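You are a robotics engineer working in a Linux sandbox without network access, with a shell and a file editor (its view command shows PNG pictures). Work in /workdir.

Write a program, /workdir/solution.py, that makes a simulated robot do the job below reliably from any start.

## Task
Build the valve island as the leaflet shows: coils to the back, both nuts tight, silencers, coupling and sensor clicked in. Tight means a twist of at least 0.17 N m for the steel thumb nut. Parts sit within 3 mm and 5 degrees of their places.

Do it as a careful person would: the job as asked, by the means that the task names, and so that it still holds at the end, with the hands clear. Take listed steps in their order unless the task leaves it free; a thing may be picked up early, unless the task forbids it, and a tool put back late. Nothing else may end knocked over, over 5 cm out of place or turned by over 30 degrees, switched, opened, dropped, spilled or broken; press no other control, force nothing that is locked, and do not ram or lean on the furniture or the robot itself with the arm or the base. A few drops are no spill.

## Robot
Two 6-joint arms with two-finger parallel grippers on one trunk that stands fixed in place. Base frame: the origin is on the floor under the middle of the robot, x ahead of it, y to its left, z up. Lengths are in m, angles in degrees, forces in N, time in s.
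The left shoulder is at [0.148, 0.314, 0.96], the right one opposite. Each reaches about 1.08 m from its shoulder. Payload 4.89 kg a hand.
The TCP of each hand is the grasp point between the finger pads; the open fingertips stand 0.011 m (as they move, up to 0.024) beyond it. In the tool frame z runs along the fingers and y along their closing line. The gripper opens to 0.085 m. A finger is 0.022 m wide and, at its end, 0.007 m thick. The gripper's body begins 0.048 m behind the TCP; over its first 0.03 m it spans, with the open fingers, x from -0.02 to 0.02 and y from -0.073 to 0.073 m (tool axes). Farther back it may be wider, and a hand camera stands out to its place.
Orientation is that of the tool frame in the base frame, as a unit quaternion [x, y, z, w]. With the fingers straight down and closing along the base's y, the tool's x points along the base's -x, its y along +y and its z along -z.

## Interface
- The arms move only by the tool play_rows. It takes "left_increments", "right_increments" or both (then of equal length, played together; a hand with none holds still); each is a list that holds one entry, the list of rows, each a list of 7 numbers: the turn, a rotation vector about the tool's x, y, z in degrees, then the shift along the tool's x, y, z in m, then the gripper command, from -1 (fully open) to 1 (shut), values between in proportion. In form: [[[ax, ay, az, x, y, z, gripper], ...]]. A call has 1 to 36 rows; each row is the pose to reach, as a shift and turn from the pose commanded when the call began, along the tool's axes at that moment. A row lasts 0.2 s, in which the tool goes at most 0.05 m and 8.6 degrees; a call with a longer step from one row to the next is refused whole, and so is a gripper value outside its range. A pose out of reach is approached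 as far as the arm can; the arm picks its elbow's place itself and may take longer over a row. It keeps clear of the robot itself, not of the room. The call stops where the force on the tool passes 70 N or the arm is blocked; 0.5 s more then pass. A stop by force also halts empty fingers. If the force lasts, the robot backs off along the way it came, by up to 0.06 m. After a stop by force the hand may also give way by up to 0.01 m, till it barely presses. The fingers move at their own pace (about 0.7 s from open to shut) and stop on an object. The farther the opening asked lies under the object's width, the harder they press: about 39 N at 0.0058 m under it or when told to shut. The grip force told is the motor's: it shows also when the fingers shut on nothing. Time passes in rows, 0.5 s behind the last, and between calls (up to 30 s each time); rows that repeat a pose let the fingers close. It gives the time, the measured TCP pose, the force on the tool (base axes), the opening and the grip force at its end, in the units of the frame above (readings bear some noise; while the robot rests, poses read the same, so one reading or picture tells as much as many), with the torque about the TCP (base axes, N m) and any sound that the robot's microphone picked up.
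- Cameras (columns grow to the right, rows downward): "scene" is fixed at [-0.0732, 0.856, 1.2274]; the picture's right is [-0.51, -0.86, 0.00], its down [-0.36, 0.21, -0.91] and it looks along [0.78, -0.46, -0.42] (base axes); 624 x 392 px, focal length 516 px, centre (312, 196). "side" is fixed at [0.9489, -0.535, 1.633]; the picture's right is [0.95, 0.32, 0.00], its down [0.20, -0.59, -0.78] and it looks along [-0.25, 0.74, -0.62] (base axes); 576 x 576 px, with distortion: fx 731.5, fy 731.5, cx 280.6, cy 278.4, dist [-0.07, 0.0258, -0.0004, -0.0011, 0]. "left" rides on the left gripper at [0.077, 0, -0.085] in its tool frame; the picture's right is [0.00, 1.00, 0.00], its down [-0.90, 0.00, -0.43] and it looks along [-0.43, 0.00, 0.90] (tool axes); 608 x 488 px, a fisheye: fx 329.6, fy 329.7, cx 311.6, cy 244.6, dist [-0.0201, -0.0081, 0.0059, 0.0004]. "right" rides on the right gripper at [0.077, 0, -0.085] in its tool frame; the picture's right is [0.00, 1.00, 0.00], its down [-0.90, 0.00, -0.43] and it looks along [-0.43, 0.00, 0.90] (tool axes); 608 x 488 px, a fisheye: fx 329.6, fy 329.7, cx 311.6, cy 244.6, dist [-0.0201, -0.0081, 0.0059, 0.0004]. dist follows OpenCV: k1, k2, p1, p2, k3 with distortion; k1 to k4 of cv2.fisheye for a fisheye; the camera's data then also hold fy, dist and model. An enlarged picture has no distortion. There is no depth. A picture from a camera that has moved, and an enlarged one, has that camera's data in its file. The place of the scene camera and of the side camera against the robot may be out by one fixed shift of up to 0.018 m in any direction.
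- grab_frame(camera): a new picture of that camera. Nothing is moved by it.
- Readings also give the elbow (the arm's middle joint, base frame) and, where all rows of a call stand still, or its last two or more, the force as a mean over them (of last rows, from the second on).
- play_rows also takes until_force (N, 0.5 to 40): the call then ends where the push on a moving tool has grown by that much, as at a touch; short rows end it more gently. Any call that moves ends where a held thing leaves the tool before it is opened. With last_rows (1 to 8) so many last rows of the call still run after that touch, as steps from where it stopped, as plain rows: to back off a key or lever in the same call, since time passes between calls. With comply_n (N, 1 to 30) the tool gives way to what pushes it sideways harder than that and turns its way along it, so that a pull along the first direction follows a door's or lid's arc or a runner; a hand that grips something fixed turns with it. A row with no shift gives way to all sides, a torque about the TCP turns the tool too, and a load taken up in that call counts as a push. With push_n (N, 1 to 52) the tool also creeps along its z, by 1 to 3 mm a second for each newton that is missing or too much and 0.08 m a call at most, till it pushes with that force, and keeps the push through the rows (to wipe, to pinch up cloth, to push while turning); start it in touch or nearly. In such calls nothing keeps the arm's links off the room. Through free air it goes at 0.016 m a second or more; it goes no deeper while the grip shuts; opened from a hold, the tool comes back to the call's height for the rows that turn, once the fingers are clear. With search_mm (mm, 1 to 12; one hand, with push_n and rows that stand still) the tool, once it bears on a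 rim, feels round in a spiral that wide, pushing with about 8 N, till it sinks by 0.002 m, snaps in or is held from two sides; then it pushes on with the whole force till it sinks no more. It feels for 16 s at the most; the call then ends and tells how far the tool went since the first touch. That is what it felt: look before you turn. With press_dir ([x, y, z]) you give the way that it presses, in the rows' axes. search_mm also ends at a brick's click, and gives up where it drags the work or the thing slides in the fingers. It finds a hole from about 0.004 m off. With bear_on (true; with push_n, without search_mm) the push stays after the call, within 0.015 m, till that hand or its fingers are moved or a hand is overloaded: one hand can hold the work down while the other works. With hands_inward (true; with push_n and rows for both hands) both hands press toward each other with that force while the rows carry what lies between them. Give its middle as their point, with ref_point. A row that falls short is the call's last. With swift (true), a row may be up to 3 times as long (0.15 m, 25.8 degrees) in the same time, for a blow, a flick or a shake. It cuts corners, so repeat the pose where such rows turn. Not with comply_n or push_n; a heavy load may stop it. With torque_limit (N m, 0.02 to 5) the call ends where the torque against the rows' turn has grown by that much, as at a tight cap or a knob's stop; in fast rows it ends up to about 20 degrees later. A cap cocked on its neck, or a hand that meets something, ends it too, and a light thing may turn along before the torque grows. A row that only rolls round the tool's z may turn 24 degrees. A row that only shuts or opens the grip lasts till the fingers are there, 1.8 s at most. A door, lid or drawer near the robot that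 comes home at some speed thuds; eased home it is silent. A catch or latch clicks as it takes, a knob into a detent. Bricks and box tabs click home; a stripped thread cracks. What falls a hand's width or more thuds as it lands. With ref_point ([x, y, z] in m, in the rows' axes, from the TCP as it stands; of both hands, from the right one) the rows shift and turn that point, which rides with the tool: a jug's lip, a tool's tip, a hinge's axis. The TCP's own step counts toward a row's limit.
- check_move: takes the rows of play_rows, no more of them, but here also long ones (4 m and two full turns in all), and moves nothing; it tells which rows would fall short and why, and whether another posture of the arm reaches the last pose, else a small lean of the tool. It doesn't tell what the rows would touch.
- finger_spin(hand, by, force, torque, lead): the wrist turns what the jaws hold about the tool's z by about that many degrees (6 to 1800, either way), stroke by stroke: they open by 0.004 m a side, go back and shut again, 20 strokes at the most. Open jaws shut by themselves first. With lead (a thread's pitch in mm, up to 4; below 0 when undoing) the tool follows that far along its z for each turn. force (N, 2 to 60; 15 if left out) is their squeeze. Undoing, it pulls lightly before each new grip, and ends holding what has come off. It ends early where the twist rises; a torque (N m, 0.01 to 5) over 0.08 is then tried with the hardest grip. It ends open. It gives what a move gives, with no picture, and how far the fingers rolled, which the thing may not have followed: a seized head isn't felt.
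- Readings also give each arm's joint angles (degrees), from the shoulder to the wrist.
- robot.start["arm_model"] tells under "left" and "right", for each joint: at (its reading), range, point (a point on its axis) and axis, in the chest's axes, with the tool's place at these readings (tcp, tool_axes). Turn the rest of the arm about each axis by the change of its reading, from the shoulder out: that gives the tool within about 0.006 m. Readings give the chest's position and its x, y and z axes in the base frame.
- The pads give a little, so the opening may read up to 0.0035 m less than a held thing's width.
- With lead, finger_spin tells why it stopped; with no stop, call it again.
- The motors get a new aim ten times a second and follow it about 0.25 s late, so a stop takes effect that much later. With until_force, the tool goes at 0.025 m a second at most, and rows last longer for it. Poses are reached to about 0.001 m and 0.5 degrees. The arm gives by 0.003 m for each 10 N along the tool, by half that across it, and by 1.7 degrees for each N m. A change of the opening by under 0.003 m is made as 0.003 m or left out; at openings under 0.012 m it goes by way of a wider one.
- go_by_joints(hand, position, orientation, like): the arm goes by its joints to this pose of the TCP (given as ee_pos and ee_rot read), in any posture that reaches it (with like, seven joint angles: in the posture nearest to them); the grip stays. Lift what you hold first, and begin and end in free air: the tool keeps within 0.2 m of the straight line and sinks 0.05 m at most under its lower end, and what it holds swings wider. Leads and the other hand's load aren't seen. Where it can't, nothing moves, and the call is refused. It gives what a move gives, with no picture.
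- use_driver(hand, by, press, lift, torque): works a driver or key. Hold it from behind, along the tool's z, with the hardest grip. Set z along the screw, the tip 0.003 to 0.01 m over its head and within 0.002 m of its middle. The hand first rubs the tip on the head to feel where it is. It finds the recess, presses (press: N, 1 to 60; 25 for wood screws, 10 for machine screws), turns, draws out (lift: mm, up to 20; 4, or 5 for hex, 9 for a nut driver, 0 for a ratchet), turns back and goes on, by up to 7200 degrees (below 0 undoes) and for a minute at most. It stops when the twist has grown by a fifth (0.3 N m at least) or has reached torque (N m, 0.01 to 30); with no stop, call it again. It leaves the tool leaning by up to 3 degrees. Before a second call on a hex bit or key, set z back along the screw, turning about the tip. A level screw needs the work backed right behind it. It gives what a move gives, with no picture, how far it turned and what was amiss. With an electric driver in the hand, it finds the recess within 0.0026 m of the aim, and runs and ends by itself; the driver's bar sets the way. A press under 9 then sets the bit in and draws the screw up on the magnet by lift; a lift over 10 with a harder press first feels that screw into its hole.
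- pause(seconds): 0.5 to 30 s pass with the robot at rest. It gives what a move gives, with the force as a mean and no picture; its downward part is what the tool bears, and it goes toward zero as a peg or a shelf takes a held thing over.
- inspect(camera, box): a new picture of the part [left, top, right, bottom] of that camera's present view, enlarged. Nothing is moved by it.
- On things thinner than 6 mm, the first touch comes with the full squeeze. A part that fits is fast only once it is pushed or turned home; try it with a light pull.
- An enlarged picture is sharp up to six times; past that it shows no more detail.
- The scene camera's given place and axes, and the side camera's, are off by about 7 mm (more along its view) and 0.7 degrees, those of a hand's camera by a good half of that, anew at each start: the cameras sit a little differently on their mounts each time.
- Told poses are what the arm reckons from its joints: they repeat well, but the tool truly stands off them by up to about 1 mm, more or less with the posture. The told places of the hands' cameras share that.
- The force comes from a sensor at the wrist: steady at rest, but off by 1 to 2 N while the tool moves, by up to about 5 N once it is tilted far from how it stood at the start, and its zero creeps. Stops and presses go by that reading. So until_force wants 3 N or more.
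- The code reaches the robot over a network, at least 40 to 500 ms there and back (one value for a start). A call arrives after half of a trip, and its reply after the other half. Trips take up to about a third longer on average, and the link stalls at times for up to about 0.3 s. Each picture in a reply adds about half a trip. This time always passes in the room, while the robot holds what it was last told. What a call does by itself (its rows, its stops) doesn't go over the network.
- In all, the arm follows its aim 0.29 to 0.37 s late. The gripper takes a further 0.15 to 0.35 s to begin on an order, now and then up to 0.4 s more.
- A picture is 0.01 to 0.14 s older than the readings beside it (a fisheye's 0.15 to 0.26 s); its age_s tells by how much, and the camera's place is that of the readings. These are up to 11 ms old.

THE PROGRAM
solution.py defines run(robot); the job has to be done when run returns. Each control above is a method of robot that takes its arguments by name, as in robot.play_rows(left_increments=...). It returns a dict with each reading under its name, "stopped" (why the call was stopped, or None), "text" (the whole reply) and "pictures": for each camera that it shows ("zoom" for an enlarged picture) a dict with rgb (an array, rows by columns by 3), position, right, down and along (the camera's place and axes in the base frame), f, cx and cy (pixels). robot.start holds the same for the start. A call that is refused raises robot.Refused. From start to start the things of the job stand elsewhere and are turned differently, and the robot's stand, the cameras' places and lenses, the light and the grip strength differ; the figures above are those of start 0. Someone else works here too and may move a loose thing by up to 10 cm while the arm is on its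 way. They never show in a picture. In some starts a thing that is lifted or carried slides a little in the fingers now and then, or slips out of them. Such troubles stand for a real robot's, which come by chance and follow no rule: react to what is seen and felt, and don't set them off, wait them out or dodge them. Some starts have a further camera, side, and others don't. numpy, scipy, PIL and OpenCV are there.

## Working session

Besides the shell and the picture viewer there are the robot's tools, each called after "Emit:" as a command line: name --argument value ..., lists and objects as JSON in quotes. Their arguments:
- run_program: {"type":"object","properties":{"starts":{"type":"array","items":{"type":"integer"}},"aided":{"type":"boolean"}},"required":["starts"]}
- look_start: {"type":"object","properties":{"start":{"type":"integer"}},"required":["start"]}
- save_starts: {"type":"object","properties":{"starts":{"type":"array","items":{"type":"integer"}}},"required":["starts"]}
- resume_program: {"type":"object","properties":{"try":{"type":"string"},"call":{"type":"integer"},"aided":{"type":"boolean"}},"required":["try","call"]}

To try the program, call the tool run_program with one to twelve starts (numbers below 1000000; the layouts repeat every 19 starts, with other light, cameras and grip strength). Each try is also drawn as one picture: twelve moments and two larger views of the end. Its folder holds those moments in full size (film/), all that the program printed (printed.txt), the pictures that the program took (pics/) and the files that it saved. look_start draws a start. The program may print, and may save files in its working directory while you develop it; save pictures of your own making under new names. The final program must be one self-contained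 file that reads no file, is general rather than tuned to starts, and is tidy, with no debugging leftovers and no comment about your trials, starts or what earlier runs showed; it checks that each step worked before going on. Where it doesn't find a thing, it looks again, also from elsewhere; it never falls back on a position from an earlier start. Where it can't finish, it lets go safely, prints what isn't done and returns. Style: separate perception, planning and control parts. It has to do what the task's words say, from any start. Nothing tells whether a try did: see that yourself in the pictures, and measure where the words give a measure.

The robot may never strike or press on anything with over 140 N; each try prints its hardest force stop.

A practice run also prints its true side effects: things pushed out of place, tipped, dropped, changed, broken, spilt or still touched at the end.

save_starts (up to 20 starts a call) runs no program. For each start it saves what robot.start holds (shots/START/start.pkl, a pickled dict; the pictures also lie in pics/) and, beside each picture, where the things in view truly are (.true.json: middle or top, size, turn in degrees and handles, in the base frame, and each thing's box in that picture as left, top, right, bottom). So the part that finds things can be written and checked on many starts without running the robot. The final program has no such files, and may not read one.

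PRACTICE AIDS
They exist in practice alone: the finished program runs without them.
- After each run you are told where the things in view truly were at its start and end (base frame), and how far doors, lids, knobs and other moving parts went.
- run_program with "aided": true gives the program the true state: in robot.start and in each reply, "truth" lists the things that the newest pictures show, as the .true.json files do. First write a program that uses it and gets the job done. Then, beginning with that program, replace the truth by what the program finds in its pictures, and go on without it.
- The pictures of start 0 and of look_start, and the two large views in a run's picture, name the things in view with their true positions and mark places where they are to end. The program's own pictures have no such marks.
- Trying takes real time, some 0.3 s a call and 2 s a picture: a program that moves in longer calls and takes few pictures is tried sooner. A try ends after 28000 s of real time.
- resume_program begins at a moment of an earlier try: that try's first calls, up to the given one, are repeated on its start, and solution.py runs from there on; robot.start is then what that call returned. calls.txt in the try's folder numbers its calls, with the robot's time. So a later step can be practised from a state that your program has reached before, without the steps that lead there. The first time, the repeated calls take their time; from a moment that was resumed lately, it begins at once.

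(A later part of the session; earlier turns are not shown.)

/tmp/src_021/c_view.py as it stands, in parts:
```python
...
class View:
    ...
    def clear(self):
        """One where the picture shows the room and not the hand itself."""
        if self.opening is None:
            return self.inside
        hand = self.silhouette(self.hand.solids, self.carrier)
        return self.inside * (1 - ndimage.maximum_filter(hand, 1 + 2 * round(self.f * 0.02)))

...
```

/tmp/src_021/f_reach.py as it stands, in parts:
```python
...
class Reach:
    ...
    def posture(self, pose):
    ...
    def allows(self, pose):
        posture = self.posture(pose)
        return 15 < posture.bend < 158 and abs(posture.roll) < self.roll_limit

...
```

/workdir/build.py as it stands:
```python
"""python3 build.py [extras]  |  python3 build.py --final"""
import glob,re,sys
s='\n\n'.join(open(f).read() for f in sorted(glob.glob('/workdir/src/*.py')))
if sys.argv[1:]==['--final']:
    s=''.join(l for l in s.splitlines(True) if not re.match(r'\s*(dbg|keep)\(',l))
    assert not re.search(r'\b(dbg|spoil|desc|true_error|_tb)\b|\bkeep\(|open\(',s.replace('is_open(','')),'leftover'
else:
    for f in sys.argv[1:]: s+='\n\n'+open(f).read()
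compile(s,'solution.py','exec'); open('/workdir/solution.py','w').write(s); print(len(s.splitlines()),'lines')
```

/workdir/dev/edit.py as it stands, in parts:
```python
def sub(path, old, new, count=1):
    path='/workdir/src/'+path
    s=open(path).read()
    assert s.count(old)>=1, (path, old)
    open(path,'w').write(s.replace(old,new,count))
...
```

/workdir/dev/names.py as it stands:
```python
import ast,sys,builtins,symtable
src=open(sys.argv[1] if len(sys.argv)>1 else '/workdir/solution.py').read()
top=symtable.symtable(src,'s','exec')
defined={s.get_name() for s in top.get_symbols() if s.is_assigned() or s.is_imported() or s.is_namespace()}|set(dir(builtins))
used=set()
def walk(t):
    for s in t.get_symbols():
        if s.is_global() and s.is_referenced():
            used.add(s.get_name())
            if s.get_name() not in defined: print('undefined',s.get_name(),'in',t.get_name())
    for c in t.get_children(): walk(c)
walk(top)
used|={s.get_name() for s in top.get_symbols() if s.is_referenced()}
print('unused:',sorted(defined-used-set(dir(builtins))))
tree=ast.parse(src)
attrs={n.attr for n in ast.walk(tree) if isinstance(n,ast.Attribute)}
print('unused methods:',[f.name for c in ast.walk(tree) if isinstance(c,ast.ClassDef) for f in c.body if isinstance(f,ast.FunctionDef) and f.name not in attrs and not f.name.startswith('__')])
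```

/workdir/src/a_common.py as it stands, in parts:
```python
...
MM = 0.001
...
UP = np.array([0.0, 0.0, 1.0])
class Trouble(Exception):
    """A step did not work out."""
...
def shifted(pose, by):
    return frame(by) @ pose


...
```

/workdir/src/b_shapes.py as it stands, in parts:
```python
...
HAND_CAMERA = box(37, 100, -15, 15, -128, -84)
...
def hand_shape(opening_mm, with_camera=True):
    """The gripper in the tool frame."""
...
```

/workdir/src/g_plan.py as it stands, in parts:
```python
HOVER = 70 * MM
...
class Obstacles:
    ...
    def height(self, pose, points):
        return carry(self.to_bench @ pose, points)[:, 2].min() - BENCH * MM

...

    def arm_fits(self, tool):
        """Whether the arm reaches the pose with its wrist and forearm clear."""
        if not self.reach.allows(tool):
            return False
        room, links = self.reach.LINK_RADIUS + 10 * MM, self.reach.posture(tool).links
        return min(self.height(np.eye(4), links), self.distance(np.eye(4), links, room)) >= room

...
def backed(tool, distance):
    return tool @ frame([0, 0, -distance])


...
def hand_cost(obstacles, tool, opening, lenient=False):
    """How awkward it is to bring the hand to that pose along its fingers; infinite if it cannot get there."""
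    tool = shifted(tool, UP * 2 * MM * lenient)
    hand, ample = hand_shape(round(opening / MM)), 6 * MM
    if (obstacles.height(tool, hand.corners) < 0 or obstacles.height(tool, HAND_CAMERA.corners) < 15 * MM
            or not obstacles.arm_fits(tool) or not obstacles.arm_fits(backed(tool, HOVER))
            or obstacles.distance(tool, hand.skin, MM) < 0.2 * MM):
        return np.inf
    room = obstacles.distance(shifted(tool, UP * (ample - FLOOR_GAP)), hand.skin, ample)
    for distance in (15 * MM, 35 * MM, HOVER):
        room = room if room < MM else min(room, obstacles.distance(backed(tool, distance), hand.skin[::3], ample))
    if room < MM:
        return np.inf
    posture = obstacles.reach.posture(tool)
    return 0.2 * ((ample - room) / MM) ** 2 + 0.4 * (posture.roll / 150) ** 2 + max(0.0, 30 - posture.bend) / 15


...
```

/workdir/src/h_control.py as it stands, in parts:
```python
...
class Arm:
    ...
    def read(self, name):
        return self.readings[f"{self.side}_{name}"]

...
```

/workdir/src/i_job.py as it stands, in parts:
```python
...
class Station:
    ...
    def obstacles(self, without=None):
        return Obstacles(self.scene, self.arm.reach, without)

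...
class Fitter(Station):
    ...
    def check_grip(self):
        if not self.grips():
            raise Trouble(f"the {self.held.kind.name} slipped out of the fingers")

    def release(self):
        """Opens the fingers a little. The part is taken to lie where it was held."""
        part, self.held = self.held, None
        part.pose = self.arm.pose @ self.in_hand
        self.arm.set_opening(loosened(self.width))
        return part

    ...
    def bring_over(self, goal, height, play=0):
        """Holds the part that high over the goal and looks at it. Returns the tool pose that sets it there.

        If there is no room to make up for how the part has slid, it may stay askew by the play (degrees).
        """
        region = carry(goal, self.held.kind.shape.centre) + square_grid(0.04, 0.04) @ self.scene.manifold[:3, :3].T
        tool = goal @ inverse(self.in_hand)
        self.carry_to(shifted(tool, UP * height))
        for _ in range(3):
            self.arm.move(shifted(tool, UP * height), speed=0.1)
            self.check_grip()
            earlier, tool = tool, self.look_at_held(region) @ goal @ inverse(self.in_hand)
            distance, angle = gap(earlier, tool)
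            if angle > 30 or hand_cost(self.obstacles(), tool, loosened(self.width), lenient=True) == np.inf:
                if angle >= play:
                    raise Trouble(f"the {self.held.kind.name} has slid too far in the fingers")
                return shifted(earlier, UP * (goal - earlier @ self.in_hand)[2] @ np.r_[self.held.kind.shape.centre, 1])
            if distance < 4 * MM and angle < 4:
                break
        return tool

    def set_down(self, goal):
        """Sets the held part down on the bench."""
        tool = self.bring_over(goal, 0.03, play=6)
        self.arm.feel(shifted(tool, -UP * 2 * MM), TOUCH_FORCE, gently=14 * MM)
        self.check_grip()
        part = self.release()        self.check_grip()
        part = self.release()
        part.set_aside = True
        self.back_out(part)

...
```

```bash
cd /workdir && python3 - <<'EOF'
exec(open('dev/edit.py').read())
sub('i_job.py','''        part = self.release()        self.check_grip()
''','')
sub('i_job.py','''                if angle >= play:
                    raise Trouble(f"the {self.held.kind.name} has slid too far in the fingers")
                return shifted(earlier, UP * (goal - earlier @ self.in_hand)[2] @ np.r_[self.held.kind.shape.centre, 1])
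''','''                if angle < play:
                    return earlier
                raise Trouble(f"the {self.held.kind.name} has slid too far in the fingers")
''')
sub('g_plan.py','''    def arm_fits(self, tool):
        """Whether the arm reaches the pose with its wrist and forearm clear."""
        if not self.reach.allows(tool):
            return False
        room, links = self.reach.LINK_RADIUS + 10 * MM, self.reach.posture(tool).links
''','''    def arm_fits(self, tool, spare=10 * MM):
        """Whether the arm reaches the pose with its wrist and forearm clear."""
        if not self.reach.allows(tool):
            return False
        room, links = self.reach.LINK_RADIUS + spare, self.reach.posture(tool).links
''')
sub('g_plan.py','''    tool = shifted(tool, UP * 2 * MM * lenient)
    hand, ample = hand_shape(round(opening / MM)), 6 * MM
    if (obstacles.height(tool, hand.corners) < 0 or obstacles.height(tool, HAND_CAMERA.corners) < 15 * MM
            or not obstacles.arm_fits(tool) or not obstacles.arm_fits(backed(tool, HOVER))
''','''    tool, spare = (shifted(tool, UP * 2 * MM), 5 * MM) if lenient else (tool, 10 * MM)
    hand, ample = hand_shape(round(opening / MM)), 6 * MM
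    if (obstacles.height(tool, hand.corners) < 0 or obstacles.height(tool, HAND_CAMERA.corners) < 1.5 * spare
            or not obstacles.arm_fits(tool, spare) or not obstacles.arm_fits(backed(tool, HOVER), spare)
''')
EOF
sed -n '/def bring_over/,/def click_in/p' src/i_job.py; grep -n "" runs/026_start7606/dbg.txt | sed -n '/== coupling/,/== hold/p' | cut -c1-190;  grep -n "" runs/026_start7616/dbg.txt | sed -n '/== gasket 4/,/TROUBLE the gasket 4/p' | cut -c1-190
```

```text
    def bring_over(self, goal, height, play=0):
        """Holds the part that high over the goal and looks at it. Returns the tool pose that sets it there.

        If there is no room to make up for how the part has slid, it may stay askew by the play (degrees).
        """
        region = carry(goal, self.held.kind.shape.centre) + square_grid(0.04, 0.04) @ self.scene.manifold[:3, :3].T
        tool = goal @ inverse(self.in_hand)
        self.carry_to(shifted(tool, UP * height))
        for _ in range(3):
            self.arm.move(shifted(tool, UP * height), speed=0.1)
            self.check_grip()
            earlier, tool = tool, self.look_at_held(region) @ goal @ inverse(self.in_hand)
            distance, angle = gap(earlier, tool)
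            if angle > 30 or hand_cost(self.obstacles(), tool, loosened(self.width), lenient=True) == np.inf:
                if angle < play:
                    return earlier
                raise Trouble(f"the {self.held.kind.name} has slid too far in the fingers")
            if distance < 4 * MM and angle < 4:
                break
        return tool

    def set_down(self, goal):
        """Sets the held part down on the bench."""
        tool = self.bring_over(goal, 0.03, play=6)
        self.arm.feel(shifted(tool, -UP * 2 * MM), TOUCH_FORCE, gently=14 * MM)
        self.check_grip()
        part = self.release()
        part.set_aside = True
        self.back_out(part)

    def insert(self, place, goal):
        """Lowers the held part onto its pins or stud, or into its port, until it bears."""
        arm = self.arm
        for _ in range(3):
            tool = self.bring_over(goal, (place.entry + 12) * MM)
            arm.move(shifted(tool, UP * (place.entry + 5) * MM), speed=0.1)
            arm.feel(shifted(tool, -UP * 2.5 * MM), SEAT_FORCE, gently=0.04)
            self.check_grip()
            dbg("down", (arm.pose - tool)[:3, 3] / MM, arm.read("force"))
            if (arm.pose - tool)[2, 3] > place.slack * MM:
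                arm.press_down(10, search_mm=3)
                self.check_grip()
                dbg("searched", (arm.pose - tool)[:3, 3] / MM, arm.read("force"))
            height = (arm.pose - tool)[2, 3]
            slid_on = place.kind is NUTS and height < 2 * MM
            if height < place.slack * MM and not slid_on:
                return
            arm.feel(shifted(arm.commanded, UP * (place.entry + 12) * MM), 3 * TOUCH_FORCE, gently=0)
            if slid_on:
                raise Trouble(f"the {place.name} does not meet the thread")
        raise Trouble(f"the {place.name} does not go in")

    def click_in(self, part, place):
146:== coupling  call 330 t 941 cpu 235 rss 304
147:close coupling 0.88 s0.88 c1.00 [493.7 736.3 728.6] yaw -46.7 tilt 90.1 moved [ 1.26  0.59 -0.67] 
148:plan cost 5.7 w19 lean 40 [-7.76 13.45 36.81] True
149:shut 18.2 37.4 [0.0, -0.9, 1.8] [-1.81  0.69 -1.46]
150:carry [50, 50, 50, 50, 51, 51, 51, 51, 51, 51, 50, 50, 50, 51]
151:   still 0.73 slid 0.63
152:in hand 0.73 s0.74 c1.00 [ 0.07 -0.02  0.08] [-0.01 -1.44 -0.02]  base s0.98 seen 0.14
153:   #345 play_rows {'until_force': 6} -> r 5: TOUCH; the commanded pose now lies on the row's line, as far alon {}
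154:down [-0.08  0.22 14.8 ] [0.6, -0.5, 0.4]
155:   #346 play_rows {'push_n': 10, 'search_mm': 3} -> r 8: it sank and bears again, or is held from two sides; the commanded {'the left tool went since the first touch': [-0.0031, 0.001, -
156:searched [-3.68  1.42  8.6 ] [0.6, -0.1, 1.0]
157:carry [55]
158:   still 0.74 slid 0.73
159:in hand 0.74 s0.74 c1.00 [ 0.   -0.06  0.15] [0.02 0.44 0.05]  base s0.93 seen 0.15
160:   #353 play_rows {'until_force': 6} -> r 5: TOUCH; the commanded pose now lies on the row's line, as far alon {}
161:down [ 0.49  0.49 14.3 ] [0.6, 0.1, 0.7]
162:   #354 play_rows {'push_n': 10, 'search_mm': 3} ->  {'the left tool went since the first touch': [-0.0015, 0.0079, 0.0005]}
163:searched [-1.11  8.19 14.7 ] [-2.7, 1.9, 9.0]
164:carry [61]
165:   still 0.70 slid 0.69
166:in hand 0.70 s0.71 c1.00 [0.08 0.03 0.05] [-0.03  0.57 -0.03]  base s0.91 seen 0.20
167:   #361 play_rows {'until_force': 6} -> r 5: TOUCH; the commanded pose now lies on the row's line, as far alon {}
168:down [-0.29  0.36 14.51] [0.4, -0.5, 1.8]
169:   #362 play_rows {'push_n': 10, 'search_mm': 3} -> r 8: it sank and bears again, or is held from two sides; the commanded {'the left tool went since the first touch': [-0.0036, 0.0013, 
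170:searched [-4.29  1.76  8.61] [0.8, 0.0, 2.1]
171:TROUBLE the coupling does not go in 
172:carry [55, 51, 50, 50, 50, 50, 50, 50, 50, 51]
173:   still 0.54 slid 0.90
174:in hand 0.90 s0.90 c1.00 [ 0.64 -0.16  5.3 ] [0.08 5.23 0.14]  base s0.00 seen 0.00
175:   still 0.81 slid 0.81
176:in hand 0.81 s0.81 c1.00 [-0.16 -0.04  0.02] [ 0.08 -0.28  0.02]  base s0.00 seen 0.00
177:   #372 play_rows {'until_force': 4} -> r 9: TOUCH; the commanded pose now lies on the row's line, as far alon {}
178:close coupling 0.78 s0.78 c1.00 [470.9 635.  718.9] yaw -40.6 tilt 0.1 moved [-0.39  1.12  0.17] 
179:plan cost 0.3 w19 lean 0 [ 0.    0.   45.11] True
180:shut 18.2 37.5 [0.2, -0.2, 0.0] [-0.18 -0.07  0.05]
181:carry [50, 50, 50, 50]
182:   still 0.81 slid 0.82
183:in hand 0.81 s0.81 c0.93 [ 0.06 -0.31 -0.17] [ 0.3  -0.18 -0.03]  base s0.98 seen 0.15
184:   #389 play_rows {'until_force': 6} -> r 9: TOUCH; the commanded pose now lies on the row's line, as far alon {}
185:down [ 0.19 -0.03  8.69] [0.3, -0.4, 0.9]
186:   #390 play_rows {'push_n': 10, 'search_mm': 3} -> r 8: it sank and bears again, or is held from two sides; the commanded {'the left tool went since the first touch': [0.0003, 0.0005, -
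187:searched [0.59 0.37 4.59] [-0.2, -0.2, 2.0]
188:   #394 play_rows {'until_force': 4} -> r 10: TOUCH; the commanded pose now lies on the row's line, as far alo {}
189:top [0.12 0.02 5.27]
190:   #395 play_rows {'push_n': 32} ->  {'heard': 'snap'}
191:pressed [ 0.22  0.12 -0.03] [-6.4, -3.7, 31.5]
192:placed 0.70 [-0.15 -0.06  0.15] [-0.1  -0.61 -0.03] 
193:== hold-down bar  call 400 t 1125 cpu 247 rss 304
59:== gasket 4  call 160 t 419 cpu 172 rss 330
60:close gasket 0.81 s0.81 c1.00 [605.8 411.5 730.7] yaw 148.6 tilt 38.0 moved [ 1.96 -0.31 -2.  ] 
61:plan cost 4.7 w62 lean 38 [ 4.    0.   18.95] True
62:shut 62.1 37.7 [-1.0, -0.9, -0.5] [0.55 0.31 0.3 ]
63:carry [51, 50, 57, 64, 66]
64:   still 0.52 slid 0.90
65:in hand 0.90 s0.90 c0.99 [-2.    0.09 -0.07] [-1.77  8.84  0.95]  base s1.00 seen 0.11
66:   still 0.79 slid 0.79
67:in hand 0.79 s0.79 c0.99 [-0.09 -0.02  0.06] [-0.12  0.1  -0.09]  base s1.00 seen 0.15
68:   #178 play_rows {'until_force': 6} -> r 14: TOUCH; the commanded pose now lies on the row's line, as far alo {}
69:down [ 0.46 -0.38  4.02] [0.2, -1.1, 0.6]
70:   #179 play_rows {'push_n': 10, 'search_mm': 3} ->  {'the left tool went since the first touch': [0.0002, -0.0013, -0.0011]}
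71:searched [ 0.56 -1.58  2.52] [-6.7, 8.1, 7.7]
72:   #180 play_rows {'until_force': 12} -> r 5: TOUCH; the commanded pose now lies on the row's line, as far alon {}
73:carry [64]
74:   still 0.78 slid 0.78
75:in hand 0.78 s0.78 c0.99 [-0.07 -0.02  0.11] [-0.11 -0.13 -0.07]  base s1.00 seen 0.16
76:   #186 play_rows {'until_force': 6} -> r 14: TOUCH; the commanded pose now lies on the row's line, as far alo {}
77:down [ 0.23 -0.22  3.79] [0.3, -1.3, 1.0]
78:   #187 play_rows {'push_n': 10, 'search_mm': 3} ->  {'the left tool went since the first touch': [0.0003, -0.0002, -0.0009]}
79:searched [ 0.93 -0.52  2.69] [-7.7, -11.5, 11.1]
80:carry [64]
81:   still 0.78 slid 0.78
82:in hand 0.78 s0.78 c0.99 [-0.04 -0.    0.07] [-0.04 -0.01 -0.06]  base s1.00 seen 0.14
83:   #194 play_rows {'until_force': 6} -> r 13: TOUCH; the commanded pose now lies on the row's line, as far alo {}
84:down [ 0.35 -0.6   3.78] [-0.2, -2.3, 1.1]
85:   #195 play_rows {'push_n': 10, 'search_mm': 3} ->  {'the left tool went since the first touch': [0.0006, -0.0013, -0.001]}
86:searched [ 0.75 -1.8   2.58] [-11.4, 6.0, 7.0]
87:TROUBLE the gasket 4 does not go in 
```

```bash
cd /workdir && cat dev/mkresume.py dev/x_rest.py dev/x_lost.py; sed -n 72,98p runs/026_start7610/dbg.txt | cut -c1-170; python3 - <<'EOF'
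import pickle
L=pickle.load(open('/workdir/runs/026_start7610/log.pkl','rb'))
S=pickle.load(open('/workdir/runs/026_start7610/snap.pkl','rb'))
c=S['blue valve']['call']
for i in range(c,c+45): print(i,L[i][0],round(L[i][2].get('left_opening',-1),3) if isinstance(L[i][2],dict) else '', L[i][2].get('left_ee_pos') if isinstance(L[i][2],dict) else '')
EOF
```

```text
"""usage: mkresume.py run_dir step script.py  -> builds solution.py that restores the snapshot and calls experiment(job, steps)"""
import sys,pickle,base64,subprocess
d,step,script=sys.argv[1:4]
q=pickle.load(open(d+'/snap.pkl','rb'))[step]
open('/tmp/resume_part.py','w').write(f'''
import base64 as _b64
RESUME=True
_Q=_pk.loads(_b64.b64decode({base64.b64encode(pickle.dumps(q))!r}))
def _restore(robot):
    now=dict(robot.start); pics=dict(now.get('pictures') or {{}})
    pics['left']=robot.grab_frame(camera='left')['pictures']['left']; pics['scene']=robot.grab_frame(camera='scene')['pictures']['scene']
    robot.start={{**_Q['start'],**now,'pictures':pics}}
    job=Fitter(robot); a=job.arm
    a.told_mount=_Q['told']; a.camera.mount=_Q['mount']; a.camera.gains=_Q['gains']; a.asked_opening=_Q['asked']
    job.scene=Scene(_Q['M'],_Q['L']); steps=leaflet_steps(); by={{p.name:p for p in steps}}
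    for p,(pose,n) in zip(job.scene.parts,_Q['parts']): p.pose,p.place=pose,by.get(n)
    if _Q['room']:
        job.room_camera=RoomCamera(robot,'scene'); job.room_camera.camera.mount,job.room_camera.camera.gains=_Q['room']
    _SNAP['resume']=snapshot(job)
    return job,steps
def _real_run(robot):
    experiment(*_restore(robot))
''')
subprocess.run(['python3','/workdir/build.py','/workdir/dev/log.py','/tmp/resume_part.py',script])
print('resume at call',q['call'])
def experiment(job,steps):
    done=[p.place for p in job.scene.parts]
    todo=[p for p in steps if p not in done][:globals().get('NSTEPS',99)]
    try:
        for place in todo: job.build_in(place)
        if all(p.place for p in job.scene.parts):
            job.tighten(); print('misplaced',[p.name for p in job.misplaced()])
    except Trouble as t: print('Stopped',t)
    job.withdraw()
def experiment(job,steps):
    done=[p.place for p in job.scene.parts]
    todo=[p for p in steps if p not in done][:2]
    for i,p in enumerate(job.scene.loose(todo[0].kind)):
        p.pose=None; p.last_seen=job.arm.pose[:3,3] if i==0 else None
    try:
        for place in todo: job.build_in(place)
        if all(p.place for p in job.scene.parts):
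            job.tighten(); print('misplaced',[p.name for p in job.misplaced()])
    except Trouble as t: print('Stopped',t)
    job.withdraw()
placed 0.97 [ 0.39 -0.02 -0.93] [-0.06  0.58  0.16] 
close hold-down bar 0.87 s0.87 c0.96 [724.9 596.6 720.5] yaw -37.4 tilt 0.3 moved [ 0.19 -1.52  2.19] 
plan cost 6.3 w18 lean 10 [-14.51   0.    26.39] False
shut 17.9 36.6 [0.2, 0.8, -0.1] [0.02 0.16 0.37]
carry [51, 51, 51, 50, 50, 50, 57, 77, 79, 60]
   still 0.74 slid 0.80
in hand 0.74 s0.74 c0.93 [ 1.47 -0.4  -0.82] [-0.28 -0.01 -0.  ]  base s0.00 seen 0.00
   #204 play_rows {'until_force': 4} -> r 9: TOUCH; the commanded pose now lies on the row's line, as far alon {}
== blue valve  call 206 t 524 cpu 222 rss 324
close blue valve 0.89 s0.89 c0.97 [686.6 339.3 719.9] yaw 161.2 tilt 1.6 moved [-1.68  1.26 -0.66] 
plan cost 0.9 w21 lean 9 [ 0.   -4.32 41.48] True
shut 22.1 35.8 [0.9, 0.6, 0.2] [0.21 0.28 0.25]
carry [51, 51, 51, 51, 50, 50, 50, 50, 50, 50, 50, 50, 57, 64, 64, 65, 58, 64, 65]
DROPPED blue valve [ 66.8 -93.2  22.3] yaw 149.7 tilt 10.6
TROUBLE hook 
recheck sensor 0.57 seen 1.8 (np.float64(0.004304357253489442), np.float64(5.388324416392793))
search blue valve True 0.76 [  97.2 -117.6  -23.3] yaw -10.2 tilt 90.0
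close blue valve 0.33 s0.47 c0.51 [670.1 356.7 731.4] yaw -51.1 tilt 90.1 moved [-0.2   0.31  0.39] 
TROUBLE the blue valve is not where it was seen 
search blue valve True 0.78 [ 165.9 -168.5  -23.5] yaw -157.5 tilt 89.9
close blue valve 0.84 s0.84 c0.98 [683.3 271.4 731. ] yaw 157.8 tilt 89.6 moved [ 0.21 -0.42  0.28] 
plan cost 16.6 w80 lean 45 [ 7.37  9.3  26.87] False
shut 81.3 35.2 [-0.2, 1.1, 0.3] [ 0.33  0.34 -0.12]
carry [53, 54, 53, 52, 51, 50, 52, 53, 53]
   still 0.88 slid 0.90
in hand 0.88 s0.88 c0.96 [-0.56 -0.03  0.69] [0.21 1.25 0.47]  base s1.00 seen 0.01
TROUBLE the blue valve has slid too far in the fingers 
206 play_rows 0.025 [0.4617, 0.7673, 0.8166]
207 play_rows 0.033 [0.6174, 0.385, 0.8373]
208 inspect -1 None
209 play_rows 0.033 [0.6836, 0.359, 0.83]
210 inspect -1 None
211 play_rows 0.033 [0.6896, 0.3547, 0.8304]
212 play_rows 0.033 [0.6864, 0.3431, 0.7612]
213 play_rows 0.022 [0.6865, 0.3431, 0.7612]
214 play_rows 0.022 [0.6877, 0.3436, 0.7808]
215 play_rows 0.022 [0.6871, 0.3433, 0.8107]
216 play_rows 0.038 [0.6579, 0.4089, 0.8184]
217 play_rows 0.0 [0.6579, 0.4089, 0.8183]
218 play_rows 0.085 [0.6347, 0.3955, 0.8894]
219 grab_frame -1 None
220 play_rows 0.085 [0.626, 0.4256, 0.8874]
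221 grab_frame -1 None
222 play_rows 0.085 [0.6292, 0.3842, 0.8875]
223 grab_frame -1 None
224 play_rows 0.085 [0.671, 0.3869, 0.8872]
225 grab_frame -1 None
226 play_rows 0.085 [0.6687, 0.3443, 0.8651]
227 inspect -1 None
228 play_rows 0.085 [0.7091, 0.2961, 0.7916]
229 inspect -1 None
230 play_rows 0.085 [0.6656, 0.3218, 0.8615]
231 play_rows 0.085 [0.6619, 0.3236, 0.8657]
232 grab_frame -1 None
233 play_rows 0.085 [0.6346, 0.372, 0.9181]
234 grab_frame -1 None
235 play_rows 0.085 [0.6566, 0.3127, 0.8645]
236 grab_frame -1 None
237 play_rows 0.085 [0.6984, 0.3153, 0.8638]
238 grab_frame -1 None
239 play_rows 0.085 [0.7295, 0.2416, 0.851]
240 inspect -1 None
241 play_rows 0.085 [0.7494, 0.2331, 0.7876]
242 inspect -1 None
243 play_rows 0.085 [0.7495, 0.2331, 0.7877]
244 play_rows 0.085 [0.7043, 0.2532, 0.7388]
245 play_rows 0.081 [0.7043, 0.2527, 0.7389]
246 play_rows 0.081 [0.7048, 0.2527, 0.7588]
247 play_rows 0.081 [0.7048, 0.2526, 0.7885]
248 play_rows 0.081 [0.7078, 0.2775, 0.8013]
249 play_rows 0.081 [0.7079, 0.277, 0.777]
250 inspect -1 None
```

```bash
cd /workdir && python3 dev/names.py; python3 dev/mkresume.py runs/026_start7610 "blue valve" dev/x_lost.py && python3 -c "import ast;ast.parse(open('solution.py').read())"
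```

```text
unused: ['_sys', 'spoil', 'valve']
unused methods: []
2653 lines
resume at call 206
```

Emit:
resume_program --try "026_start7610" --call 238

```text
start 7610: the program ran to its end; ended at 849 s after 68 calls; force stops 0; side effects: none; picture: runs/027_start7610/film.png
truly, at the start (base frame, m): valve gasket middle [0.51, 0.505, 0.725], turned -54.0 degrees; blue valve middle [0.682, 0.329, 0.74], turned 161.0 degrees; valve gasket middle [0.542, 0.462, 0.725], turned -41.0 degrees; red valve middle [0.436, 0.617, 0.74], turned 167.0 degrees; valve gasket middle [0.59, 0.405, 0.736], turned -45.0 degrees; yellow valve middle [0.84, 0.368, 0.74], turned -141.0 degrees; valve gasket middle [0.625, 0.368, 0.736], turned -50.0 degrees; green valve middle [0.337, 0.656, 0.74], turned -85.0 degrees; hold down bar middle [0.724, 0.597, 0.725], turned -38.0 degrees; steel thumb nut middle [0.82, 0.323, 0.728], turned 52.0 degrees; steel thumb nut middle [0.974, 0.324, 0.728], turned 22.0 degrees; exhaust silencer middle [0.852, 0.217, 0.741], turned -49.0 degrees; exhaust silencer middle [0.866, 0.291, 0.741], turned -139.0 degrees; supply coupling middle [0.421, 0.501, 0.739], turned -35.0 degrees; pressure sensor middle [0.461, 0.55, 0.742], turned 92.0 degrees; clamp arm middle [0.308, 0.725, 0.727], turned -45.0 degrees
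truly, at the end (base frame, m): valve gasket middle [0.732, 0.46, 0.756], turned 135.0 degrees; blue valve middle [0.643, 0.562, 0.778], turned -44.0 degrees; valve gasket middle [0.701, 0.492, 0.756], turned -45.0 degrees; red valve middle [0.675, 0.53, 0.778], turned -45.0 degrees; valve gasket middle [0.669, 0.524, 0.756], turned -45.0 degrees; yellow valve middle [0.84, 0.368, 0.74], turned -141.0 degrees; valve gasket middle [0.636, 0.556, 0.756], turned 135.0 degrees; green valve middle [0.337, 0.656, 0.74], turned -85.0 degrees; hold down bar middle [0.472, 0.777, 0.725], turned 45.0 degrees; steel thumb nut middle [0.82, 0.323, 0.728], turned 52.0 degrees; steel thumb nut middle [0.974, 0.324, 0.728], turned 22.0 degrees; exhaust silencer middle [0.852, 0.217, 0.741], turned -49.0 degrees; exhaust silencer middle [0.866, 0.291, 0.741], turned -139.0 degrees; supply coupling middle [0.421, 0.501, 0.739], turned -35.0 degrees; pressure sensor middle [0.461, 0.55, 0.742], turned 92.0 degrees; leaflet middle [0.808, 0.698, 0.863], turned -42.0 degrees
```

```bash
cd /workdir && python3 build.py --final && awk 'length>120{print FILENAME": "FNR": "length": "$0}' solution.py; grep -n "dbg\|keep(\|desc(\|_tb\|true_error" solution.py; cat build.py; python3 build.py dev/log.py
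```

```text
2529 lines
"""python3 build.py [extras]  |  python3 build.py --final"""
import glob,re,sys
s='\n\n'.join(open(f).read() for f in sorted(glob.glob('/workdir/src/*.py')))
if sys.argv[1:]==['--final']:
    s=''.join(l for l in s.splitlines(True) if not re.match(r'\s*(dbg|keep)\(',l))
    assert not re.search(r'\b(dbg|spoil|desc|true_error|_tb)\b|\bkeep\(|open\(',s.replace('is_open(','')),'leftover'
else:
    for f in sys.argv[1:]: s+='\n\n'+open(f).read()
compile(s,'solution.py','exec'); open('/workdir/solution.py','w').write(s); print(len(s.splitlines()),'lines')
2620 lines
```

Emit:
run_program --starts '[9500,9502,9505,9507,9510,9513,9516,9518]'

```text
start 9500: the program ran to its end; ended at 1545 s after 452 calls; force stops 0; side effects: none; picture: runs/028_start9500/film.png
truly, at the start (base frame, m): valve gasket middle [0.491, 0.506, 0.722], turned -45.0 degrees; blue valve middle [0.843, 0.302, 0.74], turned 175.0 degrees; valve gasket middle [0.569, 0.454, 0.735], turned -49.0 degrees; red valve middle [0.436, 0.638, 0.74], turned -144.0 degrees; valve gasket middle [0.588, 0.402, 0.736], turned -40.0 degrees; yellow valve middle [0.763, 0.242, 0.74], turned 104.0 degrees; valve gasket middle [0.646, 0.351, 0.724], turned -46.0 degrees; green valve middle [0.524, 0.658, 0.74], turned 12.0 degrees; hold down bar middle [0.725, 0.627, 0.725], turned -41.0 degrees; steel thumb nut middle [0.722, 0.291, 0.728], turned 180.0 degrees; steel thumb nut middle [0.832, 0.184, 0.728], turned -105.0 degrees; exhaust silencer middle [0.643, 0.276, 0.741], turned 118.0 degrees; exhaust silencer middle [0.679, 0.312, 0.741], turned 111.0 degrees; supply coupling middle [0.638, 0.438, 0.739], turned 138.0 degrees; pressure sensor middle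 [0.613, 0.799, 0.742], turned -134.0 degrees; clamp arm middle [0.308, 0.725, 0.727], turned -45.0 degrees
truly, at the end (base frame, m): valve gasket middle [0.637, 0.556, 0.756], turned -45.0 degrees; blue valve middle [0.643, 0.562, 0.778], turned -45.0 degrees; valve gasket middle [0.7, 0.491, 0.756], turned -45.0 degrees; red valve middle [0.675, 0.53, 0.778], turned -45.0 degrees; valve gasket middle [0.669, 0.524, 0.756], turned -45.0 degrees; yellow valve middle [0.707, 0.498, 0.778], turned -45.0 degrees; valve gasket middle [0.732, 0.46, 0.756], turned -45.0 degrees; green valve middle [0.739, 0.466, 0.778], turned -45.0 degrees; hold down bar middle [0.685, 0.508, 0.797], turned 135.0 degrees; steel thumb nut middle [0.761, 0.431, 0.809], turned 175.0 degrees; steel thumb nut middle [0.608, 0.584, 0.81], turned -9.0 degrees; exhaust silencer middle [0.801, 0.422, 0.763], turned 77.0 degrees; exhaust silencer middle [0.77, 0.391, 0.763], turned -166.0 degrees; supply coupling middle [0.568, 0.593, 0.761], turned 70.0 degrees; pressure sensor middle [0.599, 0.624, 0.764], turned -105.0 degrees; leaflet middle [0.834, 0.676, 0.863], turned -45.0 degrees
back silencer: stopped in row 16 (left hand): the held thing left the tool; the commanded pose is now the measured one
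hold-down bar: stopped in row 10 (left hand): the held thing left the tool; the commanded pose is now the measured one

start 9502: the program ran to its end; ended at 1443 s after 435 calls; force stops 0; side effects: none; picture: runs/028_start9502/film.png
truly, at the start (base frame, m): valve gasket middle [0.511, 0.508, 0.724], turned -57.0 degrees; blue valve middle [0.783, 0.267, 0.74], turned 140.0 degrees; valve gasket middle [0.545, 0.437, 0.736], turned -38.0 degrees; red valve middle [0.378, 0.594, 0.74], turned -128.0 degrees; valve gasket middle [0.594, 0.411, 0.736], turned -51.0 degrees; yellow valve middle [0.687, 0.311, 0.74], turned 156.0 degrees; valve gasket middle [0.618, 0.332, 0.724], turned -63.0 degrees; green valve middle [0.444, 0.638, 0.74], turned 167.0 degrees; hold down bar middle [0.731, 0.59, 0.725], turned -40.0 degrees; steel thumb nut middle [0.777, 0.189, 0.728], turned 62.0 degrees; steel thumb nut middle [1.013, 0.51, 0.728], turned 4.0 degrees; exhaust silencer middle [0.908, 0.274, 0.741], turned -20.0 degrees; exhaust silencer middle [0.706, 0.386, 0.741], turned 142.0 degrees; supply coupling middle [0.436, 0.786, 0.739], turned 123.0 degrees; pressure sensor middle [0.546, 0.804, 0.742], turned -138.0 degrees; clamp arm middle [0.308, 0.725, 0.727], turned -45.0 degrees
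truly, at the end (base frame, m): valve gasket middle [0.732, 0.46, 0.756], turned 135.0 degrees; blue valve middle [0.644, 0.562, 0.778], turned -45.0 degrees; valve gasket middle [0.637, 0.556, 0.756], turned -45.0 degrees; red valve middle [0.675, 0.531, 0.778], turned -45.0 degrees; valve gasket middle [0.669, 0.524, 0.756], turned -45.0 degrees; yellow valve middle [0.707, 0.499, 0.778], turned -45.0 degrees; valve gasket middle [0.7, 0.491, 0.756], turned -45.0 degrees; green valve middle [0.739, 0.467, 0.778], turned -45.0 degrees; hold down bar middle [0.685, 0.508, 0.797], turned -45.0 degrees; steel thumb nut middle [0.608, 0.584, 0.81], turned 120.0 degrees; steel thumb nut middle [0.761, 0.431, 0.81], turned 86.0 degrees; exhaust silencer middle [0.77, 0.391, 0.763], turned 14.0 degrees; exhaust silencer middle [0.801, 0.422, 0.763], turned 134.0 degrees; supply coupling middle [0.568, 0.593, 0.761], turned 75.0 degrees; pressure sensor middle [0.599, 0.624, 0.764], turned -101.0 degrees; leaflet middle [0.827, 0.681, 0.863], turned -44.0 degrees

start 9505: the program ran to its end; ended at 1303 s after 431 calls; force stops 0; side effects: none; picture: runs/028_start9505/film.png
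truly, at the start (base frame, m): valve gasket middle [0.453, 0.441, 0.724], turned -48.0 degrees; blue valve middle [0.717, 0.143, 0.74], turned 112.0 degrees; valve gasket middle [0.482, 0.371, 0.736], turned -45.0 degrees; red valve middle [0.346, 0.565, 0.74], turned -50.0 degrees; valve gasket middle [0.521, 0.333, 0.736], turned -39.0 degrees; yellow valve middle [0.628, 0.323, 0.74], turned 44.0 degrees; valve gasket middle [0.576, 0.28, 0.724], turned -40.0 degrees; green valve middle [0.391, 0.474, 0.74], turned -82.0 degrees; hold down bar middle [0.707, 0.485, 0.725], turned 142.0 degrees; steel thumb nut middle [0.873, 0.46, 0.728], turned 65.0 degrees; steel thumb nut middle [0.741, 0.243, 0.728], turned -112.0 degrees; exhaust silencer middle [0.759, 0.341, 0.741], turned 85.0 degrees; exhaust silencer middle [0.832, 0.191, 0.741], turned 172.0 degrees; supply coupling middle [0.447, 0.548, 0.739], turned 146.0 degrees; pressure sensor middle [0.516, 0.598, 0.742], turned 32.0 degrees; clamp arm middle [0.237, 0.654, 0.727], turned -45.0 degrees
truly, at the end (base frame, m): valve gasket middle [0.63, 0.421, 0.756], turned -45.0 degrees; blue valve middle [0.572, 0.492, 0.778], turned -45.0 degrees; valve gasket middle [0.598, 0.453, 0.756], turned -45.0 degrees; red valve middle [0.604, 0.459, 0.778], turned -45.0 degrees; valve gasket middle [0.566, 0.485, 0.756], turned -45.0 degrees; yellow valve middle [0.636, 0.428, 0.778], turned -45.0 degrees; valve gasket middle [0.662, 0.389, 0.756], turned -45.0 degrees; green valve middle [0.669, 0.396, 0.778], turned -45.0 degrees; hold down bar middle [0.614, 0.438, 0.797], turned 135.0 degrees; steel thumb nut middle [0.69, 0.361, 0.81], turned -56.0 degrees; steel thumb nut middle [0.537, 0.513, 0.81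], turned -66.0 degrees; exhaust silencer middle [0.699, 0.32, 0.763], turned 74.0 degrees; exhaust silencer middle [0.73, 0.352, 0.763], turned 136.0 degrees; supply coupling middle [0.497, 0.523, 0.761], turned 140.0 degrees; pressure sensor middle [0.528, 0.554, 0.764], turned 139.0 degrees; leaflet middle [0.718, 0.657, 0.863], turned -44.0 degrees

start 9507: the program ran to its end; ended at 1866 s after 523 calls; force stops 0; side effects: none; picture: runs/028_start9507/film.png
truly, at the start (base frame, m): valve gasket middle [0.44, 0.443, 0.724], turned -37.0 degrees; blue valve middle [0.953, 0.379, 0.74], turned 105.0 degrees; valve gasket middle [0.489, 0.379, 0.736], turned -40.0 degrees; red valve middle [0.414, 0.509, 0.74], turned 91.0 degrees; valve gasket middle [0.519, 0.334, 0.736], turned -45.0 degrees; yellow valve middle [0.743, 0.198, 0.74], turned 143.0 degrees; valve gasket middle [0.608, 0.292, 0.722], turned -44.0 degrees; green valve middle [0.398, 0.622, 0.74], turned 145.0 degrees; hold down bar middle [0.697, 0.482, 0.725], turned -47.0 degrees; steel thumb nut middle [0.83, 0.22, 0.728], turned 55.0 degrees; steel thumb nut middle [0.635, 0.239, 0.728], turned 141.0 degrees; exhaust silencer middle [0.606, 0.514, 0.749], turned -167.0 degrees; exhaust silencer middle [0.633, 0.177, 0.741], turned -10.0 degrees; supply coupling middle [0.521, 0.589, 0.739], turned 143.0 degrees; pressure sensor middle [0.55, 0.411, 0.742], turned -138.0 degrees; clamp arm middle [0.237, 0.654, 0.727], turned -45.0 degrees
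truly, at the end (base frame, m): valve gasket middle [0.662, 0.389, 0.756], turned -44.0 degrees; blue valve middle [0.572, 0.491, 0.778], turned -45.0 degrees; valve gasket middle [0.566, 0.485, 0.756], turned -45.0 degrees; red valve middle [0.605, 0.46, 0.778], turned -45.0 degrees; valve gasket middle [0.598, 0.453, 0.756], turned -45.0 degrees; yellow valve middle [0.637, 0.428, 0.778], turned -45.0 degrees; valve gasket middle [0.63, 0.421, 0.756], turned -45.0 degrees; green valve middle [0.668, 0.396, 0.778], turned -45.0 degrees; hold down bar middle [0.614, 0.438, 0.797], turned -45.0 degrees; steel thumb nut middle [0.537, 0.513, 0.81], turned 120.0 degrees; steel thumb nut middle [0.69, 0.361, 0.81], turned -24.0 degrees; exhaust silencer middle [0.73, 0.351, 0.763], turned -166.0 degrees; exhaust silencer middle [0.699, 0.32, 0.763], turned -44.0 degrees; supply coupling middle [0.497, 0.522, 0.761], turned 76.0 degrees; pressure sensor middle [0.528, 0.554, 0.764], turned -109.0 degrees; leaflet middle [0.734, 0.63, 0.863], turned -43.0 degrees
green valve: stopped in row 7 (left hand): the held thing left the tool; the commanded pose is now the measured one
green valve: stopped in row 5 (left hand): the held thing left the tool; the commanded pose is now the measured one
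green valve: the green valve is not where it was seen
right nut: the thumb nut slipped out of the fingers

start 9510: the program ran to its end; ended at 1328 s after 431 calls; force stops 0; side effects: none; picture: runs/028_start9510/film.png
truly, at the start (base frame, m): valve gasket middle [0.51, 0.505, 0.725], turned -54.0 degrees; blue valve middle [0.682, 0.329, 0.74], turned 161.0 degrees; valve gasket middle [0.542, 0.462, 0.725], turned -41.0 degrees; red valve middle [0.436, 0.617, 0.74], turned 167.0 degrees; valve gasket middle [0.59, 0.405, 0.736], turned -45.0 degrees; yellow valve middle [0.84, 0.368, 0.74], turned -141.0 degrees; valve gasket middle [0.625, 0.368, 0.736], turned -50.0 degrees; green valve middle [0.337, 0.656, 0.74], turned -85.0 degrees; hold down bar middle [0.724, 0.597, 0.725], turned -38.0 degrees; steel thumb nut middle [0.82, 0.323, 0.728], turned 52.0 degrees; steel thumb nut middle [0.974, 0.324, 0.728], turned 22.0 degrees; exhaust silencer middle [0.852, 0.217, 0.741], turned -49.0 degrees; exhaust silencer middle [0.866, 0.291, 0.741], turned -139.0 degrees; supply coupling middle [0.421, 0.501, 0.739], turned -35.0 degrees; pressure sensor middle [0.461, 0.55, 0.742], turned 92.0 degrees; clamp arm middle [0.308, 0.725, 0.727], turned -45.0 degrees
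truly, at the end (base frame, m): valve gasket middle [0.732, 0.46, 0.756], turned 135.0 degrees; blue valve middle [0.643, 0.563, 0.778], turned -45.0 degrees; valve gasket middle [0.637, 0.556, 0.756], turned -45.0 degrees; red valve middle [0.675, 0.53, 0.778], turned -45.0 degrees; valve gasket middle [0.701, 0.492, 0.756], turned -45.0 degrees; yellow valve middle [0.707, 0.498, 0.778], turned -46.0 degrees; valve gasket middle [0.668, 0.523, 0.756], turned -45.0 degrees; green valve middle [0.739, 0.466, 0.778], turned -45.0 degrees; hold down bar middle [0.684, 0.508, 0.797], turned -45.0 degrees; steel thumb nut middle [0.608, 0.584, 0.809], turned -29.0 degrees; steel thumb nut middle [0.761, 0.431, 0.81], turned 158.0 degrees; exhaust silencer middle [0.77, 0.391, 0.763], turned 15.0 degrees; exhaust silencer middle [0.801, 0.422, 0.763], turned -165.0 degrees; supply coupling middle [0.568, 0.594, 0.761], turned -39.0 degrees; pressure sensor middle [0.599, 0.624, 0.764], turned 75.0 degrees; leaflet middle [0.808, 0.698, 0.863], turned -42.0 degrees

start 9513: the program ran to its end; ended at 1517 s after 442 calls; force stops 0; side effects: none; picture: runs/028_start9513/film.png
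truly, at the start (base frame, m): valve gasket middle [0.512, 0.472, 0.736], turned -52.0 degrees; blue valve middle [0.767, 0.317, 0.74], turned -125.0 degrees; valve gasket middle [0.549, 0.435, 0.736], turned -40.0 degrees; red valve middle [0.469, 0.578, 0.74], turned -113.0 degrees; valve gasket middle [0.592, 0.408, 0.736], turned -43.0 degrees; yellow valve middle [0.996, 0.447, 0.74], turned 145.0 degrees; valve gasket middle [0.658, 0.333, 0.722], turned -47.0 degrees; green valve middle [0.475, 0.677, 0.74], turned -126.0 degrees; hold down bar middle [0.741, 0.581, 0.725], turned 145.0 degrees; steel thumb nut middle [0.861, 0.352, 0.728], turned -34.0 degrees; steel thumb nut middle [0.877, 0.226, 0.728], turned -96.0 degrees; exhaust silencer middle [0.855, 0.47, 0.741], turned -62.0 degrees; exhaust silencer middle [0.842, 0.412, 0.741], turned 148.0 degrees; supply coupling middle [0.597, 0.811, 0.739], turned -157.0 degrees; pressure sensor middle [0.425, 0.735, 0.742], turned 85.0 degrees; clamp arm middle [0.308, 0.725, 0.727], turned -45.0 degrees
truly, at the end (base frame, m): valve gasket middle [0.669, 0.524, 0.756], turned -45.0 degrees; blue valve middle [0.643, 0.562, 0.778], turned -45.0 degrees; valve gasket middle [0.636, 0.556, 0.756], turned -45.0 degrees; red valve middle [0.675, 0.53, 0.778], turned -45.0 degrees; valve gasket middle [0.701, 0.492, 0.756], turned -45.0 degrees; yellow valve middle [0.707, 0.499, 0.778], turned -45.0 degrees; valve gasket middle [0.732, 0.46, 0.756], turned 135.0 degrees; green valve middle [0.739, 0.467, 0.778], turned -45.0 degrees; hold down bar middle [0.685, 0.508, 0.797], turned 135.0 degrees; steel thumb nut middle [0.761, 0.431, 0.81], turned 98.0 degrees; steel thumb nut middle [0.608, 0.584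, 0.809], turned 177.0 degrees; exhaust silencer middle [0.801, 0.422, 0.763], turned -104.0 degrees; exhaust silencer middle [0.77, 0.391, 0.763], turned 134.0 degrees; supply coupling middle [0.568, 0.593, 0.761], turned -172.0 degrees; pressure sensor middle [0.599, 0.624, 0.764], turned 136.0 degrees; leaflet middle [0.844, 0.667, 0.863], turned -45.0 degrees
gasket 4: the fingers did not close on the gasket as planned

start 9516: the program ran to its end; ended at 1390 s after 423 calls; force stops 0; side effects: none; picture: runs/028_start9516/film.png
truly, at the start (base frame, m): valve gasket middle [0.49, 0.457, 0.732], turned -48.0 degrees; blue valve middle [0.865, 0.338, 0.74], turned -166.0 degrees; valve gasket middle [0.544, 0.435, 0.736], turned -51.0 degrees; red valve middle [0.497, 0.579, 0.74], turned -122.0 degrees; valve gasket middle [0.601, 0.414, 0.736], turned -43.0 degrees; yellow valve middle [0.71, 0.293, 0.74], turned 123.0 degrees; valve gasket middle [0.623, 0.363, 0.736], turned -41.0 degrees; green valve middle [0.473, 0.694, 0.74], turned 85.0 degrees; hold down bar middle [0.765, 0.562, 0.725], turned -41.0 degrees; steel thumb nut middle [0.711, 0.362, 0.728], turned -51.0 degrees; steel thumb nut middle [0.85, 0.263, 0.728], turned -180.0 degrees; exhaust silencer middle [1.05, 0.415, 0.741], turned -97.0 degrees; exhaust silencer middle [0.65, 0.301, 0.741], turned 162.0 degrees; supply coupling middle [0.599, 0.829, 0.739], turned -23.0 degrees; pressure sensor middle [0.582, 0.508, 0.742], turned -167.0 degrees; clamp arm middle [0.308, 0.725, 0.727], turned -45.0 degrees
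truly, at the end (base frame, m): valve gasket middle [0.669, 0.524, 0.756], turned -45.0 degrees; blue valve middle [0.644, 0.563, 0.778], turned -44.0 degrees; valve gasket middle [0.732, 0.46, 0.756], turned -45.0 degrees; red valve middle [0.675, 0.531, 0.778], turned -45.0 degrees; valve gasket middle [0.701, 0.492, 0.756], turned -45.0 degrees; yellow valve middle [0.707, 0.499, 0.778], turned -45.0 degrees; valve gasket middle [0.637, 0.555, 0.756], turned -44.0 degrees; green valve middle [0.738, 0.467, 0.778], turned -45.0 degrees; hold down bar middle [0.684, 0.509, 0.797], turned -45.0 degrees; steel thumb nut middle [0.761, 0.431, 0.809], turned -56.0 degrees; steel thumb nut middle [0.608, 0.584, 0.81], turned -119.0 degrees; exhaust silencer middle [0.77, 0.391, 0.763], turned -105.0 degrees; exhaust silencer middle [0.801, 0.422, 0.763], turned 134.0 degrees; supply coupling middle [0.568, 0.593, 0.761], turned -99.0 degrees; pressure sensor middle [0.599, 0.624, 0.764], turned -106.0 degrees; leaflet middle [0.866, 0.637, 0.863], turned -46.0 degrees

start 9518: the program ran to its end; ended at 1335 s after 418 calls; force stops 0; side effects: none; picture: runs/028_start9518/film.png
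truly, at the start (base frame, m): valve gasket middle [0.525, 0.489, 0.736], turned -48.0 degrees; blue valve middle [0.77, 0.182, 0.74], turned 52.0 degrees; valve gasket middle [0.572, 0.456, 0.734], turned -50.0 degrees; red valve middle [0.478, 0.574, 0.74], turned 169.0 degrees; valve gasket middle [0.571, 0.393, 0.734], turned -52.0 degrees; yellow valve middle [0.752, 0.292, 0.74], turned 136.0 degrees; valve gasket middle [0.621, 0.365, 0.736], turned -48.0 degrees; green valve middle [0.424, 0.711, 0.74], turned -79.0 degrees; hold down bar middle [0.748, 0.582, 0.725], turned -34.0 degrees; steel thumb nut middle [0.845, 0.379, 0.728], turned 157.0 degrees; steel thumb nut middle [0.701, 0.367, 0.728], turned 110.0 degrees; exhaust silencer middle [0.87, 0.48, 0.741], turned -172.0 degrees; exhaust silencer middle [0.828, 0.271, 0.741], turned -165.0 degrees; supply coupling middle [0.626, 0.451, 0.739], turned 130.0 degrees; pressure sensor middle [0.335, 0.593, 0.742], turned 14.0 degrees; clamp arm middle [0.308, 0.725, 0.727], turned -45.0 degrees
truly, at the end (base frame, m): valve gasket middle [0.669, 0.524, 0.756], turned -45.0 degrees; blue valve middle [0.643, 0.562, 0.778], turned -46.0 degrees; valve gasket middle [0.7, 0.492, 0.756], turned -45.0 degrees; red valve middle [0.675, 0.531, 0.778], turned -45.0 degrees; valve gasket middle [0.733, 0.46, 0.756], turned -45.0 degrees; yellow valve middle [0.707, 0.498, 0.778], turned -45.0 degrees; valve gasket middle [0.636, 0.556, 0.756], turned -45.0 degrees; green valve middle [0.739, 0.467, 0.778], turned -45.0 degrees; hold down bar middle [0.684, 0.508, 0.797], turned -45.0 degrees; steel thumb nut middle [0.608, 0.584, 0.81], turned -108.0 degrees; steel thumb nut middle [0.761, 0.431, 0.81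], turned 117.0 degrees; exhaust silencer middle [0.801, 0.422, 0.763], turned -165.0 degrees; exhaust silencer middle [0.77, 0.391, 0.763], turned 135.0 degrees; supply coupling middle [0.568, 0.593, 0.761], turned 71.0 degrees; pressure sensor middle [0.599, 0.624, 0.764], turned 74.0 degrees; leaflet middle [0.844, 0.667, 0.863], turned -45.0 degrees
```

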